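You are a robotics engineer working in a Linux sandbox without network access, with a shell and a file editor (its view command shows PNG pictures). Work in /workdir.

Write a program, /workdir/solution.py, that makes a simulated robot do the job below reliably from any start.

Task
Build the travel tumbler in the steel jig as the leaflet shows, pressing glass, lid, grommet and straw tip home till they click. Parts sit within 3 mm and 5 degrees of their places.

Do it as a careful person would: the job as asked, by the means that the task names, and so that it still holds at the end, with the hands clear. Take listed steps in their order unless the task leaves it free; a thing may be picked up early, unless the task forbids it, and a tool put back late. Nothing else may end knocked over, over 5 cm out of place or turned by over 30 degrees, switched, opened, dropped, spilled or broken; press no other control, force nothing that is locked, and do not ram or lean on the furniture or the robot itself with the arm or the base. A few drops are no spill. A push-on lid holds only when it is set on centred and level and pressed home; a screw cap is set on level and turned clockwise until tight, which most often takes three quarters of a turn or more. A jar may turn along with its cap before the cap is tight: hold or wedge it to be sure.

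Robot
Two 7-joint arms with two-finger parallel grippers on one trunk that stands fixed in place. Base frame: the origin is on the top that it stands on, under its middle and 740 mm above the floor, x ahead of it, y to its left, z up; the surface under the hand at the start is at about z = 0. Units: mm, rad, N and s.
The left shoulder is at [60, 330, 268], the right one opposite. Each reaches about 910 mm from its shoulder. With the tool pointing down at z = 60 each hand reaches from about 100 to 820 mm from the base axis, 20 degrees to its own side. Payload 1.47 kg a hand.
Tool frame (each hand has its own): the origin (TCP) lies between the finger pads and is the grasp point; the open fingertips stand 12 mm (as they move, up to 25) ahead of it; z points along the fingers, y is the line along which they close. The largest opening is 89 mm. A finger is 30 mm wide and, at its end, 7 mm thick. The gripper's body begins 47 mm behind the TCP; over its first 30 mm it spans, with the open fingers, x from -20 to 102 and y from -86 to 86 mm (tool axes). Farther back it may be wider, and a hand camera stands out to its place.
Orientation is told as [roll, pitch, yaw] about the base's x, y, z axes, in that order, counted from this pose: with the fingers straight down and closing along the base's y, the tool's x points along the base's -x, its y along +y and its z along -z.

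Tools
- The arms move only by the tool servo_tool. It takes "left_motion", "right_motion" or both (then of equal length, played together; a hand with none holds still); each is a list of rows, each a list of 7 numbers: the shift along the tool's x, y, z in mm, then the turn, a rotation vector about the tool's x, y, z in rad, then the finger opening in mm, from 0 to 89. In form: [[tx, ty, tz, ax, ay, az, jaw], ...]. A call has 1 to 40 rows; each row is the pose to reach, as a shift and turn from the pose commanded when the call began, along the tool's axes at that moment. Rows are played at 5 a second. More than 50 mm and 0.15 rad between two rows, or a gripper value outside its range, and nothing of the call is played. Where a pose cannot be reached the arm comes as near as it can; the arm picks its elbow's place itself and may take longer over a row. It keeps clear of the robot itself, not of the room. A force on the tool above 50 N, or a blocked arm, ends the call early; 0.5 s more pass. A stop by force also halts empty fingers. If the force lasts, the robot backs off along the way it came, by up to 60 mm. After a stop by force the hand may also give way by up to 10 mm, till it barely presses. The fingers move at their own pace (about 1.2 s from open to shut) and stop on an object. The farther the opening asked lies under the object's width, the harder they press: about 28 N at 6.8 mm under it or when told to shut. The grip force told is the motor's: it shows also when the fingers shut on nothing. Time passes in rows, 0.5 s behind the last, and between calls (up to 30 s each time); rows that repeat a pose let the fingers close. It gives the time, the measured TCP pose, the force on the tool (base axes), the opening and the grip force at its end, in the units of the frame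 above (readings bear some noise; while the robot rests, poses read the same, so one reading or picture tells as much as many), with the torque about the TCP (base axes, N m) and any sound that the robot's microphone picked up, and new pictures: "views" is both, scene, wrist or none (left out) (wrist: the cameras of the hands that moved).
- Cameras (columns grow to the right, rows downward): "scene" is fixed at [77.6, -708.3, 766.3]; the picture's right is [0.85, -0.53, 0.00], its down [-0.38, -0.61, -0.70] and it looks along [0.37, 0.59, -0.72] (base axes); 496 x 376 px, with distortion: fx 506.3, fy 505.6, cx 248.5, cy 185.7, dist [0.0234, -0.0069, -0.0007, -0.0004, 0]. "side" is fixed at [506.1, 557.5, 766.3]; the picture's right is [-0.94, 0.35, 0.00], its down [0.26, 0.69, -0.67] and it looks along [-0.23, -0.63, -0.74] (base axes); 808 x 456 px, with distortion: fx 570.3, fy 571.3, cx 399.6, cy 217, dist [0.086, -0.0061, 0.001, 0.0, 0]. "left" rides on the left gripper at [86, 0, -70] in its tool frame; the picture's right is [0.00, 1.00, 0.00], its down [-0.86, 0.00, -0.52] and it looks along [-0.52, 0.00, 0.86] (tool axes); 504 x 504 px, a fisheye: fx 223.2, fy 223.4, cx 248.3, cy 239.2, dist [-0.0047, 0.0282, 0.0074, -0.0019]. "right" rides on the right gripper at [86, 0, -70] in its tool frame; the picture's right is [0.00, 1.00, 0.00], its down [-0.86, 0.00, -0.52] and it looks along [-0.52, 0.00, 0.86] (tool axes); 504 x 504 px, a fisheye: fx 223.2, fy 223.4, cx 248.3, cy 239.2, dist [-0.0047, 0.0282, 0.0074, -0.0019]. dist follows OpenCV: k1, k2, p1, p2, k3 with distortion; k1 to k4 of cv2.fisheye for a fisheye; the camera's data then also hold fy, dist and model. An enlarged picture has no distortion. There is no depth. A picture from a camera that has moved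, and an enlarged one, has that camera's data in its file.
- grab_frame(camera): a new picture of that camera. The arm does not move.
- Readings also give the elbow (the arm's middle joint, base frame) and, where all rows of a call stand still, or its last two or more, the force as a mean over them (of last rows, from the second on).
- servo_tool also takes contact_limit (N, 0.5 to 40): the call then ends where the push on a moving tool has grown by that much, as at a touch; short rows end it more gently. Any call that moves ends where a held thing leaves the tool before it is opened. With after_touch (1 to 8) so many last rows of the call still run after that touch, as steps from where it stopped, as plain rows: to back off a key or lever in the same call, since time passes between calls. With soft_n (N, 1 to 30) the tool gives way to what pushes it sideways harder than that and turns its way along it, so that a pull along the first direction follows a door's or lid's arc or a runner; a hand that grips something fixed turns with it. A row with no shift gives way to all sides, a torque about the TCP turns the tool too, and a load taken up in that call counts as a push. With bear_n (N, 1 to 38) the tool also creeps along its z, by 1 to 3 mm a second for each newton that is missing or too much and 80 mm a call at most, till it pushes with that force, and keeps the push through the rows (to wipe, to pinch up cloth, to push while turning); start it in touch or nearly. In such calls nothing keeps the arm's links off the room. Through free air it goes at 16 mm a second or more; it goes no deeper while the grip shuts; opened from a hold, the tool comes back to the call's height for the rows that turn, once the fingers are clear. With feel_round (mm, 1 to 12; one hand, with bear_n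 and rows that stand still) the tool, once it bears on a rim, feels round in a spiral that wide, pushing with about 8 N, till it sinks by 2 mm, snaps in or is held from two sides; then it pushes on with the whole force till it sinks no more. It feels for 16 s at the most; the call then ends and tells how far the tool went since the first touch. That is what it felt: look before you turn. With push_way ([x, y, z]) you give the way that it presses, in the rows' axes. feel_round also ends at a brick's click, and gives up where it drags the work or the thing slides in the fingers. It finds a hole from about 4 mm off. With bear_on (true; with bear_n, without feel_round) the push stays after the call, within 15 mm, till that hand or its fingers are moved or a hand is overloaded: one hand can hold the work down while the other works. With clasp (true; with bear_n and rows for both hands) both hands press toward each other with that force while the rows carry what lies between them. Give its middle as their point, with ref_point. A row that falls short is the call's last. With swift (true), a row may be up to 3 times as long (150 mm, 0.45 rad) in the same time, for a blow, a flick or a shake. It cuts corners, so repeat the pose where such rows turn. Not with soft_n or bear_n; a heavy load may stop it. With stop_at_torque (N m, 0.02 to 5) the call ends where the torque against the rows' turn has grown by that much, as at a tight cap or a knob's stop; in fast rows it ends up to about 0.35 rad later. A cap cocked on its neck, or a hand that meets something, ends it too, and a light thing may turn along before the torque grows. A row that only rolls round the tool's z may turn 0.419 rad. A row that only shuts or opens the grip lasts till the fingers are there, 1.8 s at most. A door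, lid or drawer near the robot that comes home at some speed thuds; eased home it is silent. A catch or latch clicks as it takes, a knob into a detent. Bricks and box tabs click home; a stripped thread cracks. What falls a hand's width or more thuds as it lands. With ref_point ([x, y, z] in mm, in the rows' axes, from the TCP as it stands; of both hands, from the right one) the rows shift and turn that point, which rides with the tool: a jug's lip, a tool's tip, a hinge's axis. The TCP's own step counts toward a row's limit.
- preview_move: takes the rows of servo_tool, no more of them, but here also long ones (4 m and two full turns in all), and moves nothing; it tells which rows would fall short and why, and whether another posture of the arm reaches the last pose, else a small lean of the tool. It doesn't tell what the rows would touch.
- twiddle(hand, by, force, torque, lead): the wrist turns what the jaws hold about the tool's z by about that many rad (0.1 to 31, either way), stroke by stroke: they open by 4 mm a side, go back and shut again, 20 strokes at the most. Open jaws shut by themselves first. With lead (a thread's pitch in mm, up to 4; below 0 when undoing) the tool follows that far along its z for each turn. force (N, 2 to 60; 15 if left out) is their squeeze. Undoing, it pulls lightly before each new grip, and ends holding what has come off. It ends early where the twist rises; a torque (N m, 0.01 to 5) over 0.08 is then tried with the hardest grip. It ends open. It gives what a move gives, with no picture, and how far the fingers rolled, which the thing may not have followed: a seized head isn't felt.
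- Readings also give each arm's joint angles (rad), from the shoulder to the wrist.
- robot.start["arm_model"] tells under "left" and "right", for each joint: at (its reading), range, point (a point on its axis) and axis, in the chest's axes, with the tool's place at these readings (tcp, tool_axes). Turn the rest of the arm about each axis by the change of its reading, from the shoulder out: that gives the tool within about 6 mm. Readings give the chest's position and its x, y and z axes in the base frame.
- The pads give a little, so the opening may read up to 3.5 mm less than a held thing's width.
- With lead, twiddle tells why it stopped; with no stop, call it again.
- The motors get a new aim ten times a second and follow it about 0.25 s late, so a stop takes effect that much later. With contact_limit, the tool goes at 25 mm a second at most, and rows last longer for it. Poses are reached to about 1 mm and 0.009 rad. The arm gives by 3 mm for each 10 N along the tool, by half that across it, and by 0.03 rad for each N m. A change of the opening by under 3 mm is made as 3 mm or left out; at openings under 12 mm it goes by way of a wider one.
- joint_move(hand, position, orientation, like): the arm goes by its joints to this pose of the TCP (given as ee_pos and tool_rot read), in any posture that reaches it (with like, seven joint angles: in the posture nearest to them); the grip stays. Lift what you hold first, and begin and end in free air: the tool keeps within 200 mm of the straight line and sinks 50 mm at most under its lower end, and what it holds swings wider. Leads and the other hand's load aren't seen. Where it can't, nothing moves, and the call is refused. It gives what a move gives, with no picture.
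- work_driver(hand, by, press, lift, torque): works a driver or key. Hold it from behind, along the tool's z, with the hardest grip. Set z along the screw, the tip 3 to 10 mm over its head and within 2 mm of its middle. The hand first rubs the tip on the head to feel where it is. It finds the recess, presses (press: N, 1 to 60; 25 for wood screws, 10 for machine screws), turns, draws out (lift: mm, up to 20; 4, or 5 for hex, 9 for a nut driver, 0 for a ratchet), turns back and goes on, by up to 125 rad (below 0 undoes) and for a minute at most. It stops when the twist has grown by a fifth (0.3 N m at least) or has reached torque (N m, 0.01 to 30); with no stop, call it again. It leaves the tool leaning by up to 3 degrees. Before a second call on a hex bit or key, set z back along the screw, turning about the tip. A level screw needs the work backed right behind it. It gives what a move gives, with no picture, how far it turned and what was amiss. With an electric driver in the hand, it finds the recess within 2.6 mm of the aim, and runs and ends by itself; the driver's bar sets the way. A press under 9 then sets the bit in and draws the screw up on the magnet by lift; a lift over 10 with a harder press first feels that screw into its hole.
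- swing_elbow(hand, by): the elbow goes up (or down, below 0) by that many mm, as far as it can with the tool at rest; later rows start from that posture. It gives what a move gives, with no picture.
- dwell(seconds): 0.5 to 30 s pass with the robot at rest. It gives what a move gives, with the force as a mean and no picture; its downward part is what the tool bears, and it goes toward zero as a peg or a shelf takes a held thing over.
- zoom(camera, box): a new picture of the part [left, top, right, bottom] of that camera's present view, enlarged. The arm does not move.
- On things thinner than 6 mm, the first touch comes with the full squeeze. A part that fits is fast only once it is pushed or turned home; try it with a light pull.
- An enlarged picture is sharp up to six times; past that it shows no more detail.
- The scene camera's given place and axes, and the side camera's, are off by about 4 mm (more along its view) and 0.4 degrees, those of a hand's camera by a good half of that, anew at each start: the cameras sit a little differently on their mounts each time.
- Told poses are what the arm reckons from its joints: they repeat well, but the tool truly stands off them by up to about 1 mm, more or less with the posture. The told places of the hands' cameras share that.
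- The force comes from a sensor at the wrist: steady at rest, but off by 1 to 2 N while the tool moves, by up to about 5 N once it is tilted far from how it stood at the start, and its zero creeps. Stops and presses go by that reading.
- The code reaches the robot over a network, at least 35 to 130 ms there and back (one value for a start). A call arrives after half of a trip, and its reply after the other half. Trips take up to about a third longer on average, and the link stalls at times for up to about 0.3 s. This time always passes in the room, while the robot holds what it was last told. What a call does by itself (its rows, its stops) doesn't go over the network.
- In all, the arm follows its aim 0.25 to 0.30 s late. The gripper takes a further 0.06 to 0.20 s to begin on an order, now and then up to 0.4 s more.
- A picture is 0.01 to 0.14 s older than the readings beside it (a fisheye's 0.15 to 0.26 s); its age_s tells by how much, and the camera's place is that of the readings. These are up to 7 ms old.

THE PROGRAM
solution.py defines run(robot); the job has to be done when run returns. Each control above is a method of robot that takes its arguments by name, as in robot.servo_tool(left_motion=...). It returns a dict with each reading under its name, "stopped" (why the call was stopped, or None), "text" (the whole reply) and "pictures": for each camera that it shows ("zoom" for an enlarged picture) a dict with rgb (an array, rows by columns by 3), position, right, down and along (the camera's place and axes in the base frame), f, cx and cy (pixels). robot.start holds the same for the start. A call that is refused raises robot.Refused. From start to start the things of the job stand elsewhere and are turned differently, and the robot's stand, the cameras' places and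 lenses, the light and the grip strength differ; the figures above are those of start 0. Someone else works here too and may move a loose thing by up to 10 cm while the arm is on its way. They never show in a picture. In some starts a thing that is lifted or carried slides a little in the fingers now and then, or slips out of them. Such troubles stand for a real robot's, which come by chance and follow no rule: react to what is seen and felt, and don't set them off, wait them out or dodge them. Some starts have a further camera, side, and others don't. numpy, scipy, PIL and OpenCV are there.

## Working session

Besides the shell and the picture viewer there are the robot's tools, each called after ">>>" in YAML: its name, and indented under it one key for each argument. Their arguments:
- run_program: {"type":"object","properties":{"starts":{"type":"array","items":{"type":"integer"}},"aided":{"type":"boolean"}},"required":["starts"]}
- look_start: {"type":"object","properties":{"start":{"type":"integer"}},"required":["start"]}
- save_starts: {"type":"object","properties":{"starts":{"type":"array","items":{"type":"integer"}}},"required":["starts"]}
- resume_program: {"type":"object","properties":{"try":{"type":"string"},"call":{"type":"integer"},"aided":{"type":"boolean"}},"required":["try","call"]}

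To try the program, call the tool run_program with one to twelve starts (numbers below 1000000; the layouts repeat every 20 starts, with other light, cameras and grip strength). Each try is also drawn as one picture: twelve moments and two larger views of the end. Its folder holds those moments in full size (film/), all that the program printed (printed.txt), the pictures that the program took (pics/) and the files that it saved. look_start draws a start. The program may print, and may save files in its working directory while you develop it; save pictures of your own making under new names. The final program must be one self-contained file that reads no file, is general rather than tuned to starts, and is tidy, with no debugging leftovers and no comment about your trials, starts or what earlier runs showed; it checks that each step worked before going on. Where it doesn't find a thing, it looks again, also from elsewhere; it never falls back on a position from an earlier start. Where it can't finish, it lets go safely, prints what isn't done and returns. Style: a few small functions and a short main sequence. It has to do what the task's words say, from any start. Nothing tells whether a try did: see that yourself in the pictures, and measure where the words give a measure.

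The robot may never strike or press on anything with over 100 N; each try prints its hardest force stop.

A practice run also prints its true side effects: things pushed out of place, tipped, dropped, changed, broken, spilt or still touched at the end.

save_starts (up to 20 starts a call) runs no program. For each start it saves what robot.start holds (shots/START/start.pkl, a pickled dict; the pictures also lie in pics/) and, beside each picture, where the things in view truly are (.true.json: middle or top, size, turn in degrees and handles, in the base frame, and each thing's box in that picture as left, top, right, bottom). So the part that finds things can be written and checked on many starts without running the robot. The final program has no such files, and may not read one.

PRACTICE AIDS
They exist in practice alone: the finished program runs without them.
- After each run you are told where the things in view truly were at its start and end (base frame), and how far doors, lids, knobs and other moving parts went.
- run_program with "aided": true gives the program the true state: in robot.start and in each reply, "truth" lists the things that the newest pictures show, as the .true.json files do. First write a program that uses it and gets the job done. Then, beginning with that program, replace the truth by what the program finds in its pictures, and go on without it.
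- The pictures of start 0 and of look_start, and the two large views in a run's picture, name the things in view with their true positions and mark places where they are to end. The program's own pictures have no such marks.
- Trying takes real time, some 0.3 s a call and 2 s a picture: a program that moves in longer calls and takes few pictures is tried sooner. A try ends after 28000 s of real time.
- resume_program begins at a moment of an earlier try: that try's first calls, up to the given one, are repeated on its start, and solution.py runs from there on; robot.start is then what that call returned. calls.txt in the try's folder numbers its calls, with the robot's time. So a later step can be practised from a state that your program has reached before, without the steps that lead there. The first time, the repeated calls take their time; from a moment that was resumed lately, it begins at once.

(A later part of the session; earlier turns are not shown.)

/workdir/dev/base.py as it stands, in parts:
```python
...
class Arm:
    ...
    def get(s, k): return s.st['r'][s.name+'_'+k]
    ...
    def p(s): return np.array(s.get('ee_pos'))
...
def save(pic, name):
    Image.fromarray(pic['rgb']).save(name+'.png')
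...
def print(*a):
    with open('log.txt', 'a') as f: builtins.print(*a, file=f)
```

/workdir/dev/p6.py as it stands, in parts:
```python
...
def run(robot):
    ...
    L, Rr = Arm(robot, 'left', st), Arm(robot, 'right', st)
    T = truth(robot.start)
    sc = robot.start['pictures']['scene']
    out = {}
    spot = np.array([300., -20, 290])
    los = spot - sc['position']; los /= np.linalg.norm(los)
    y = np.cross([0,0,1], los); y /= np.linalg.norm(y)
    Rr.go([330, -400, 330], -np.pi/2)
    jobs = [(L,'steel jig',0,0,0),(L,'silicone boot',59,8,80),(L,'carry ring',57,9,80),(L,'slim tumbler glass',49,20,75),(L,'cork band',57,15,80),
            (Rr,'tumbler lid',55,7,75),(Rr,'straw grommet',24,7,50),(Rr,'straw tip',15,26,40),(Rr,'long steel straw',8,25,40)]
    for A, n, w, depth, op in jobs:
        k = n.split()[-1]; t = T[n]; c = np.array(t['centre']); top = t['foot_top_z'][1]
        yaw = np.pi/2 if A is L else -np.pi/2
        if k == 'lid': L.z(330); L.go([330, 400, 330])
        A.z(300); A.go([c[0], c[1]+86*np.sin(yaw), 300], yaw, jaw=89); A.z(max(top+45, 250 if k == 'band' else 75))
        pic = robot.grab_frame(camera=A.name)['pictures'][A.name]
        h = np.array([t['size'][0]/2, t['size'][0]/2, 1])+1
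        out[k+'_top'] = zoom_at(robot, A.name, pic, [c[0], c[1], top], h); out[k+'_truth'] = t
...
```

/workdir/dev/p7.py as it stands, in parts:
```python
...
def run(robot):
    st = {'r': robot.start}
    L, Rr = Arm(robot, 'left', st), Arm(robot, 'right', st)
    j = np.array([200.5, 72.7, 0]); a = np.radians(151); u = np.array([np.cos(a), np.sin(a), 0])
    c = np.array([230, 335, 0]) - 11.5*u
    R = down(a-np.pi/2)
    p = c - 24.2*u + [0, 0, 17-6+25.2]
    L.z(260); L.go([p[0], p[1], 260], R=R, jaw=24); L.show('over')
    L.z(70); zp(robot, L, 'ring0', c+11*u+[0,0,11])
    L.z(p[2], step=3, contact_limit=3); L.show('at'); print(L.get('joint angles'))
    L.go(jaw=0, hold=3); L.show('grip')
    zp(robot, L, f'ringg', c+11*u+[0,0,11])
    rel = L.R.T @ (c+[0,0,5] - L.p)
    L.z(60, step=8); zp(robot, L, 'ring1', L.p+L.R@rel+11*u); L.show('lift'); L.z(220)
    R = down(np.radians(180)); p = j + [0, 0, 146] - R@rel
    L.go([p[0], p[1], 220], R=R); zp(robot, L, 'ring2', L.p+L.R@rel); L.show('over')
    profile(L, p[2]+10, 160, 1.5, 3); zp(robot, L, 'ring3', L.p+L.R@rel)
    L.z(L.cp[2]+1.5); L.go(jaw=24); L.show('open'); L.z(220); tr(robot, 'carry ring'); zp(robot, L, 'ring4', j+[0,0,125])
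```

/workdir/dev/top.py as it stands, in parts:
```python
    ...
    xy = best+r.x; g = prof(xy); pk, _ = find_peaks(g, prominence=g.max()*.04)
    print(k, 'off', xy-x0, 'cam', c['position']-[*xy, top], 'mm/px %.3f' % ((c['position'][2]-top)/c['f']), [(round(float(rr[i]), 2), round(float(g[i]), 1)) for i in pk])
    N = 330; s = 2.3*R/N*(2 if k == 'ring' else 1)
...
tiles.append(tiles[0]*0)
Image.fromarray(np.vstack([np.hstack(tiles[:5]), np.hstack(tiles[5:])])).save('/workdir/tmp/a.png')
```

```bash
cd /workdir && cat > dev/vision.py <<'EOF'
"""Builds the travel tumbler in its steel jig, part by part, as the leaflet shows.

Each part is found in the hand cameras' pictures, measured by fitting its outline to the edges
of an enlarged picture, measured again in the fingers, and then set down by touch.
Lengths are in mm, angles in rad, forces in N; places are in the robot's base frame.
"""
from dataclasses import dataclass

import cv2
import numpy as np
from scipy.optimize import least_squares
from scipy.spatial.transform import Rotation

UP = np.array([0.0, 0.0, 1.0])
EYE = np.eye(3)
TRAY_FLOOR = 5.0
LOOP_OFFSET = 38.8


@dataclass(frozen=True)
class Part:
    name: str
    colour: str
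    outline: tuple          # (radius, height) corners of its section, counted from its foot
    top: tuple              # inner and outer radius of its top face
    seat: float = 0.0       # height of its foot in the finished tumbler
    grip_depth: float = 0.0  # how far the fingertips reach down over its top
    click: bool = False
    push_gap: float = 0.0   # opening with which the fingertips stand on its top
    loop: tuple = ()        # section of a loop on its side

    @property
    def height(self):
        return max(z for _, z in self.outline)

    @property
    def radius(self):
        return max(r for r, _ in self.outline)


JIG = Part("jig", "steel", ((0, 0), (54.8, 0), (54.8, 22), (32.3, 22), (30.3, 20), (30.3, 12), (0, 12)),
           (32.3, 54.8))
BOOT = Part("boot", "teal", ((0, 0), (27, 0), (29.45, 2.5), (29.45, 28), (28.2, 28), (26.9, 26.6), (26.9, 4),
                             (0, 4)), (26.9, 29.45), 12, 12, False, 48)
GLASS = Part("glass", "clear", ((0, 0), (24, 0), (26.5, 2.5), (26.5, 58), (24.25, 58), (24.25, 130), (22.35, 130),
                                (22.35, 4), (0, 4)), (22.35, 24.25), 16, 32, True, 30)
BAND = Part("cork band", "cork", ((25.9, 0), (28.45, 0), (28.45, 42), (25.9, 42), (24.8, 41), (24.8, 1)),
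            (24.8, 28.45), 74, 20, False, 51)
RING = Part("carry ring", "orange", ((25.9, 0), (28.45, 0), (28.45, 12), (25.9, 12), (24.8, 11), (24.8, 1)),
            (24.8, 28.45), 116, 5.5, False, 51, ((8.5, 0), (12.5, 0), (12.5, 12), (8.5, 12)))
LID = Part("lid", "black", ((8.45, 0), (20, 0), (22, 2), (22, 9), (27.45, 9), (27.45, 26), (26.5, 27), (9.5, 27),
                            (8.45, 26)), (9.5, 26.5), 137, 12, True)
GROMMET = Part("grommet", "white", ((4.55, 0), (7, 0), (8.2, 1.2), (8.2, 10), (12.45, 10), (12.45, 19), (6.4, 19),
                                    (4.55, 17)), (4.55, 12.45), 154, 7.5, True)
STRAW = Part("straw", "bore", ((0, 0), (4, 0), (4, 194.5), (3.3, 195), (3.3, 180), (0, 180)), (0, 3.3), 20, 28)
TIP = Part("straw tip", "teal", ((4.2, 0), (7.5, 0), (7.5, 11), (4.5, 32), (2.95, 32), (2.95, 12), (4.2, 12)),
           (2.95, 6), 203, 27, True)
STEPS = (BOOT, GLASS, BAND, RING, LID, GROMMET, STRAW, TIP)


def turn(rotation_vector):
    return Rotation.from_rotvec(rotation_vector).as_matrix()


def unit(v):
    return v / np.maximum(np.linalg.norm(v, axis=-1, keepdims=True), 1e-9)


def circle(n):
    a = (np.arange(n) + 0.5) * 2 * np.pi / n
    return np.stack([np.cos(a), np.sin(a), 0 * a], 1)


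@dataclass(frozen=True)
class Body:
    """A part at a place: the middle of its foot, and its axes (z along it, x toward a loop)."""
    part: Part
    foot: np.ndarray
    axes: np.ndarray
    match: float = 0.0      # share of its edges that a picture confirmed

    def at(self, height):
        return self.foot + height * self.axes[:, 2]

    @property
    def top(self):
        return self.at(self.part.height)

    @property
    def tilt(self):
        return np.arccos(np.clip(unit(self.axes[:, 2])[2], -1, 1))

    def moved(self, rotation, shift):
        return Body(self.part, rotation @ self.foot + shift, rotation @ self.axes, self.match)

    def sections(self):
        yield np.array(self.part.outline, float), self.foot
        if self.part.loop:
            yield np.array(self.part.loop, float), self.foot + LOOP_OFFSET * self.axes[:, 0]

    def contains(self, points):
        inside = np.zeros(points.shape[:-1], bool)
        for outline, foot in self.sections():
            size = (outline.max(0) * 10).astype(int) + 6
            solid = cv2.fillPoly(np.zeros(size[::-1], np.uint8), [(outline * 10 + [0, 2]).round().astype(np.int32)], 1)
            solid = cv2.erode(solid, np.ones((5, 5), np.uint8))
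            q = (points - foot) @ np.linalg.inv(self.axes).T
            r = np.clip(np.hypot(q[..., 0], q[..., 1]) * 10 + 0.5, 0, size[0] - 1).astype(int)
            inside |= solid[np.clip(q[..., 2] * 10 + 2.5, 0, size[1] - 1).astype(int), r] > 0
        return inside

    def edges(self, eye, hiders=()):
        """Points and directions of the rims and flanks that can be seen from eye."""
        points, ways = [], []
        for outline, foot in self.sections():
            e = np.linalg.solve(self.axes, eye - foot)
            for (r0, z0), (r1, z1) in zip(outline, np.roll(outline, -1, 0)):
                if r0 > 0:
                    ring = circle(int(np.clip(3 * r0, 32, 80)))
                    points.append(foot + (ring * r0 + z0 * UP) @ self.axes.T)
                    ways.append(np.cross(UP, ring) @ self.axes.T)
                if z1 - z0 > 7:
                    cosine = (r0 + (r1 - r0) * (e[2] - z0) / (z1 - z0)) / max(np.hypot(e[0], e[1]), 1e-6)
                    for side in (-1, 1) if abs(cosine) < 1 else ():
                        a = np.arctan2(e[1], e[0]) + side * np.arccos(cosine)
                        ends = np.array([[r * np.cos(a), r * np.sin(a), z] for r, z in ((r0, z0), (r1, z1))])
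                        line = np.linspace(*ends, int(np.clip((z1 - z0) / 2, 8, 30)))[1:-1]
                        points.append(foot + line @ self.axes.T)
                        ways.append(np.tile(self.axes @ unit(ends[1] - ends[0]), (len(line), 1)))
        points, ways = np.vstack(points), np.vstack(ways)
        steps = np.r_[0.5, 1.0, np.arange(1.5, 40, 1.2), np.arange(40, 200, 2.5)]
        rays = points[:, None] + steps[:, None] * unit(eye - points)[:, None]
        near = steps < np.linalg.norm(eye - points, axis=1, keepdims=True) - 25
        hidden = np.any([(thing.contains(rays) & near).any(1) for thing in (self, *hiders)], 0)
        return points[~hidden], ways[~hidden]


def standing(part, x, y, z, heading=0.0):
    return Body(part, np.array([x, y, z], float), turn(heading * UP))


class View:
    """A picture with its camera; fix is the correction (shift, turn) of the camera's told place."""

    def __init__(self, picture, fix=np.zeros(6), white=np.ones(3)):
        told = np.stack([picture["right"], picture["down"], picture["along"]], 1)
        self.eye = picture["position"] + told @ fix[:3]
        self.axes = told @ turn(fix[3:])
        self.focal = np.array([picture["f"], picture.get("fy", picture["f"])])
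        self.middle = np.array([picture["cx"], picture["cy"]])
        self.fisheye = picture["dist"] if picture.get("model") == "fisheye" else None
        self.rgb = (picture["rgb"] / white).astype(np.float32)

    def pixels(self, points):
        q = (points - self.eye) @ self.axes
        if self.fisheye is None:
            return q[..., :2] / np.maximum(q[..., 2:], 1) * self.focal + self.middle
        r = np.maximum(np.linalg.norm(q[..., :2], axis=-1, keepdims=True), 1e-9)
        a = np.arctan2(r, q[..., 2:])
        bent = a * (1 + sum(k * np.minimum(a, 1.3) ** (2 * i + 2) for i, k in enumerate(self.fisheye)))
        return q[..., :2] / r * bent * self.focal + self.middle

    def shows(self, uv):
        size = np.array(self.rgb.shape[1::-1])
        within = ((uv > 3) & (uv < size - 4)).all(-1)
        if self.fisheye is not None:
            within &= np.linalg.norm(uv - self.middle, axis=-1) < 0.48 * size[0]
        return within


def sample(image, uv):
    uv = np.asarray(uv, np.float32)
    return cv2.remap(image, uv[..., 0], uv[..., 1], cv2.INTER_LINEAR, borderMode=cv2.BORDER_REPLICATE)


def gradients(rgb, blur):
    """Products xx, xy, yy of the colour gradients, in units of the picture's grain."""
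    tone = cv2.GaussianBlur(np.sqrt(rgb + 8), (0, 0), blur)
    gx, gy = cv2.Sobel(tone, -1, 1, 0), cv2.Sobel(tone, -1, 0, 1)
    tensor = np.stack([(gx * gx).sum(2), (gx * gy).sum(2), (gy * gy).sum(2)], -1)
    return tensor / (np.median(tensor[..., 0] + tensor[..., 2]) + 0.02 / blur ** 2)


def edge_strength(tensor, normal):
    """How clearly an edge runs across the normal, from 0 to 1."""
    xx, xy, yy = tensor[..., 0], tensor[..., 1], tensor[..., 2]
    nx, ny = normal[..., 0], normal[..., 1]
    across = np.sqrt(np.maximum((xx - yy) * (nx * nx - ny * ny) + 4 * xy * nx * ny, 0))
    return across / (across + 4)


def edge_terms(view, body, pivot, hiders):
    """Pixels of a body's edges, their normals, and how they move as it shifts and turns about pivot."""
    points, ways = body.edges(view.eye, hiders)
    shown = view.shows(view.pixels(points))
    points, ways = points[shown], ways[shown]
    uv = view.pixels(points)
    along = unit(view.pixels(points + 0.1 * ways) - uv)
    motions = [e + 0 * points for e in EYE] + [np.cross(e, points - pivot) for e in EYE]
    slopes = np.stack([(view.pixels(points + 0.01 * m) - uv) / 0.01 for m in motions], -1)
    return uv, along[:, ::-1] * [1, -1], slopes


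def nudged(body, pivot, change):
    rotation = turn(change[3:])
    return body.moved(rotation, pivot - rotation @ pivot + change[:3])


def fit(view, guess, pivot, doubt, frame=EYE, hiders=()):
    """Fits a body to a picture's edges.

    doubt: how far the guess may be off (one sigma), as shifts along and turns about the frame's axes.
    """
    basis = np.kron(np.eye(2), frame) * doubt
    scale = view.focal[0] / np.linalg.norm(pivot - view.eye)
    state = np.zeros(6)

    def terms():
        change = basis @ state
        uv, normal, slopes = edge_terms(view, nudged(guess, pivot, change), pivot + change[:3], hiders)
        return uv, normal, slopes @ basis

    for step, reach in ((1.0, None), (0.35, 1.4)):
        uv, normal, slopes = terms()
        if len(uv) < 20:
            return Body(guess.part, guess.foot, guess.axes)
        tensor = gradients(view.rgb, max(0.55 * step * scale, 1.0))
        state += best_on_grid(tensor, uv, normal, slopes / scale, scale, step, reach, state)
    tensor = gradients(view.rgb, max(0.1 * scale, 1.0))
    for width in (0.8, 0.6, 0.45, 0.35, 0.35):
        uv, normal, slopes = terms()
        if len(uv) < 20:
            return Body(guess.part, guess.foot, guess.axes)
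        offset, strength = nearest_edges(tensor, uv, normal, max(width * scale, 1.5))
        rows = np.einsum("ni,nij->nj", normal, slopes) / scale
        weight = strength ** 2 / (1 + (offset / (0.5 * width * scale)) ** 2) * 60 / len(uv) / 0.12 ** 2
        state += np.linalg.solve(rows.T @ (rows * weight[:, None]) + np.eye(6),
                                 rows.T @ (weight * offset / scale) - state)
    body = nudged(guess, pivot, basis @ state)
    confirmed = (strength > 0.42) & (np.abs(offset) < max(0.25 * scale, 1.0))
    return Body(body.part, body.foot, body.axes, confirmed.mean())


def best_on_grid(tensor, uv, normal, slopes, scale, step, reach, state):
    """The change of state, tried on a grid, that lays the most edge points on edges."""
    keep = slice(None, None, len(uv) // 150 + 1)
    uv, normal, slopes = uv[keep], normal[keep], slopes[keep]
    seen = np.einsum("ni,nij->nj", normal, slopes)
    effects, ways = np.linalg.eigh(seen.T @ seen / len(seen))
    ticks = []
    for effect in np.sqrt(np.maximum(effects, 1e-12)) * 1.4:
        n = min(int(min(2.5 * effect, reach or np.inf) / step), 12)
        ticks.append(np.arange(-n, n + 1) * step / effect)
    trials = np.stack(np.meshgrid(*ticks), -1).reshape(-1, 6) @ ways.T
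    cost = ((trials + state) ** 2).sum(1)
    trials = trials[np.argsort(cost)[:20000]]
    spots = uv + np.einsum("nij,kj->kni", slopes, trials) * scale
    score = edge_strength(sample(tensor, spots), normal).mean(1)
    return trials[np.argmax(score - 0.004 * ((trials + state) ** 2).sum(1))]


def nearest_edges(tensor, uv, normal, width):
    """For each point, how far along its normal the best nearby edge lies, and that edge's strength."""
    ticks = np.linspace(-1.5 * width, 1.5 * width, 25)
    profile = edge_strength(sample(tensor, uv[:, None] + ticks[:, None] * normal[:, None]), normal[:, None])
    before, here, after = profile[:, :-2], profile[:, 1:-1], profile[:, 2:]
    peaks = here * ((here >= before) & (here > after))
    best = np.arange(len(uv)), np.argmax(peaks * np.exp(-0.5 * (ticks[1:-1] / width) ** 2), 1)
    curve = np.maximum(2 * here[best] - before[best] - after[best], 1e-6)
    between = np.clip((after[best] - before[best]) / (2 * curve), -0.5, 0.5)
    return ticks[1:-1][best[1]] + between * (ticks[1] - ticks[0]), peaks[best]


def likeness(rgb, colour):
    """How much each pixel looks like a colour, from 0 to 1."""
    tone = np.log(cv2.GaussianBlur(rgb, (0, 0), 0.7) + 4)
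    red, blue, light = tone[..., 0] - tone[..., 1], tone[..., 2] - tone[..., 1], tone.mean(2)

    def over(value, limit, soft=0.05):
        return np.clip(0.5 + (value - limit) / (2 * soft), 0, 1)

    if colour == "teal":
        return over(-red, 0.48, 0.12) * over(blue, -0.16)
    if colour == "cork":
        return over(red, 0.14) * over(-red, -0.48) * over(-blue, 0.14)
    if colour == "orange":
        return over(red, 0.48) * over(-blue, 0.22, 0.08)
    if colour in ("clear", "bore"):
        dents = cv2.morphologyEx(light, cv2.MORPH_BLACKHAT, cv2.getStructuringElement(cv2.MORPH_ELLIPSE, (15, 15)))
        return over(dents, 0.25, 0.25) if colour == "clear" else over(dents, 0.6, 0.5)
    grey = over(red, -0.13) * over(-red, -0.25) * over(blue, -0.13)
    usual = np.median(light[light > 2.5])
    return grey * (over(usual - light, -0.3, 0.2) if colour == "black" else over(light - usual, 0.1, 0.15))
EOF
cat > dev/t_fit.py <<'EOF'
exec(open('/workdir/dev/vision.py').read())
import json, glob, pickle, time
from PIL import Image
np.set_printoptions(precision=2, suppress=True, linewidth=200)
BY = {p.name.split()[-1]: p for p in (JIG,)+STEPS}
def loadpic(f):
    j = json.load(open(f.replace('.png', '.json'))); j = {k: np.array(v) if isinstance(v, list) else v for k, v in j.items()}
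    j['rgb'] = np.array(Image.open(f).convert('RGB')); return j
def overlay(v, b, hiders=(), N=None, zoom=1):
    im = (255*np.clip(v.rgb/255, 0, 1)**.7).astype(np.uint8); im = cv2.resize(im, None, fx=zoom, fy=zoom, interpolation=cv2.INTER_CUBIC)
    for u in v.pixels(b.edges(v.eye, hiders)[0]): cv2.circle(im, tuple((((u+.5)*zoom-.5)*16).astype(int)), 10, (255,255,0), -1, cv2.LINE_AA, 4)
    return cv2.resize(im, (N, N), interpolation=cv2.INTER_AREA) if N else im
def grid(tiles, cols, f='/workdir/tmp/a.png'):
    tiles = list(tiles)+[tiles[0]*0]*(-len(tiles) % cols)
    Image.fromarray(np.vstack([np.hstack(tiles[i:i+cols]) for i in range(0, len(tiles), cols)])).save(f)
if __name__ == '__main__':
    fs = sorted(glob.glob('/workdir/runs/003_start5/pics/*zoom.png'))[5:14]
    T = dict(jig=(362,47,0),boot=(290,215,5),ring=(298+9.4,307-6.6,5),band=(400,206,5),glass=(407,300,5),grommet=(285,-160,5),lid=(395,-165,5),tip=(281,-252,5),straw=(391,-257,5))
    tiles = []
    for f, (k, x) in zip(fs, T.items()):
        v = View(loadpic(f)); g = standing(BY[k], x[0]+3, x[1]-3, x[2], np.radians(148))
        t = time.time(); b = fit(v, g, g.top, [4,4,3,.02 if k == 'straw' else .003,.02 if k == 'straw' else .003,.08 if k == 'ring' else 1e-6])
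        print(k, b.top-[0,0,b.part.height]-x, 'match %.2f' % b.match, 'tilt %.3f' % b.tilt, '%.2fs' % (time.time()-t))
        tiles.append(overlay(v, b))
    grid(tiles, 3)
EOF
python3 dev/t_fit.py
```

```text
jig [ 1.35  0.4  -0.18] match 0.71 tilt 0.002 0.15s
boot [1.21 0.32 0.11] match 0.72 tilt 0.002 0.13s
ring [0.62 0.92 0.53] match 0.69 tilt 0.001 0.39s
band [0.57 0.52 0.42] match 0.88 tilt 0.004 0.12s
glass [ 1.07 -0.51  0.3 ] match 0.88 tilt 0.008 0.12s
grommet [-0.9  -0.25 -0.45] match 0.84 tilt 0.000 0.09s
lid [-0.77  0.36 -0.34] match 0.90 tilt 0.002 0.11s
tip [-1.16 -0.22 -0.68] match 0.88 tilt 0.003 0.09s
straw [-1.26 -0.15 -0.66] match 0.87 tilt 0.028 0.13s
```

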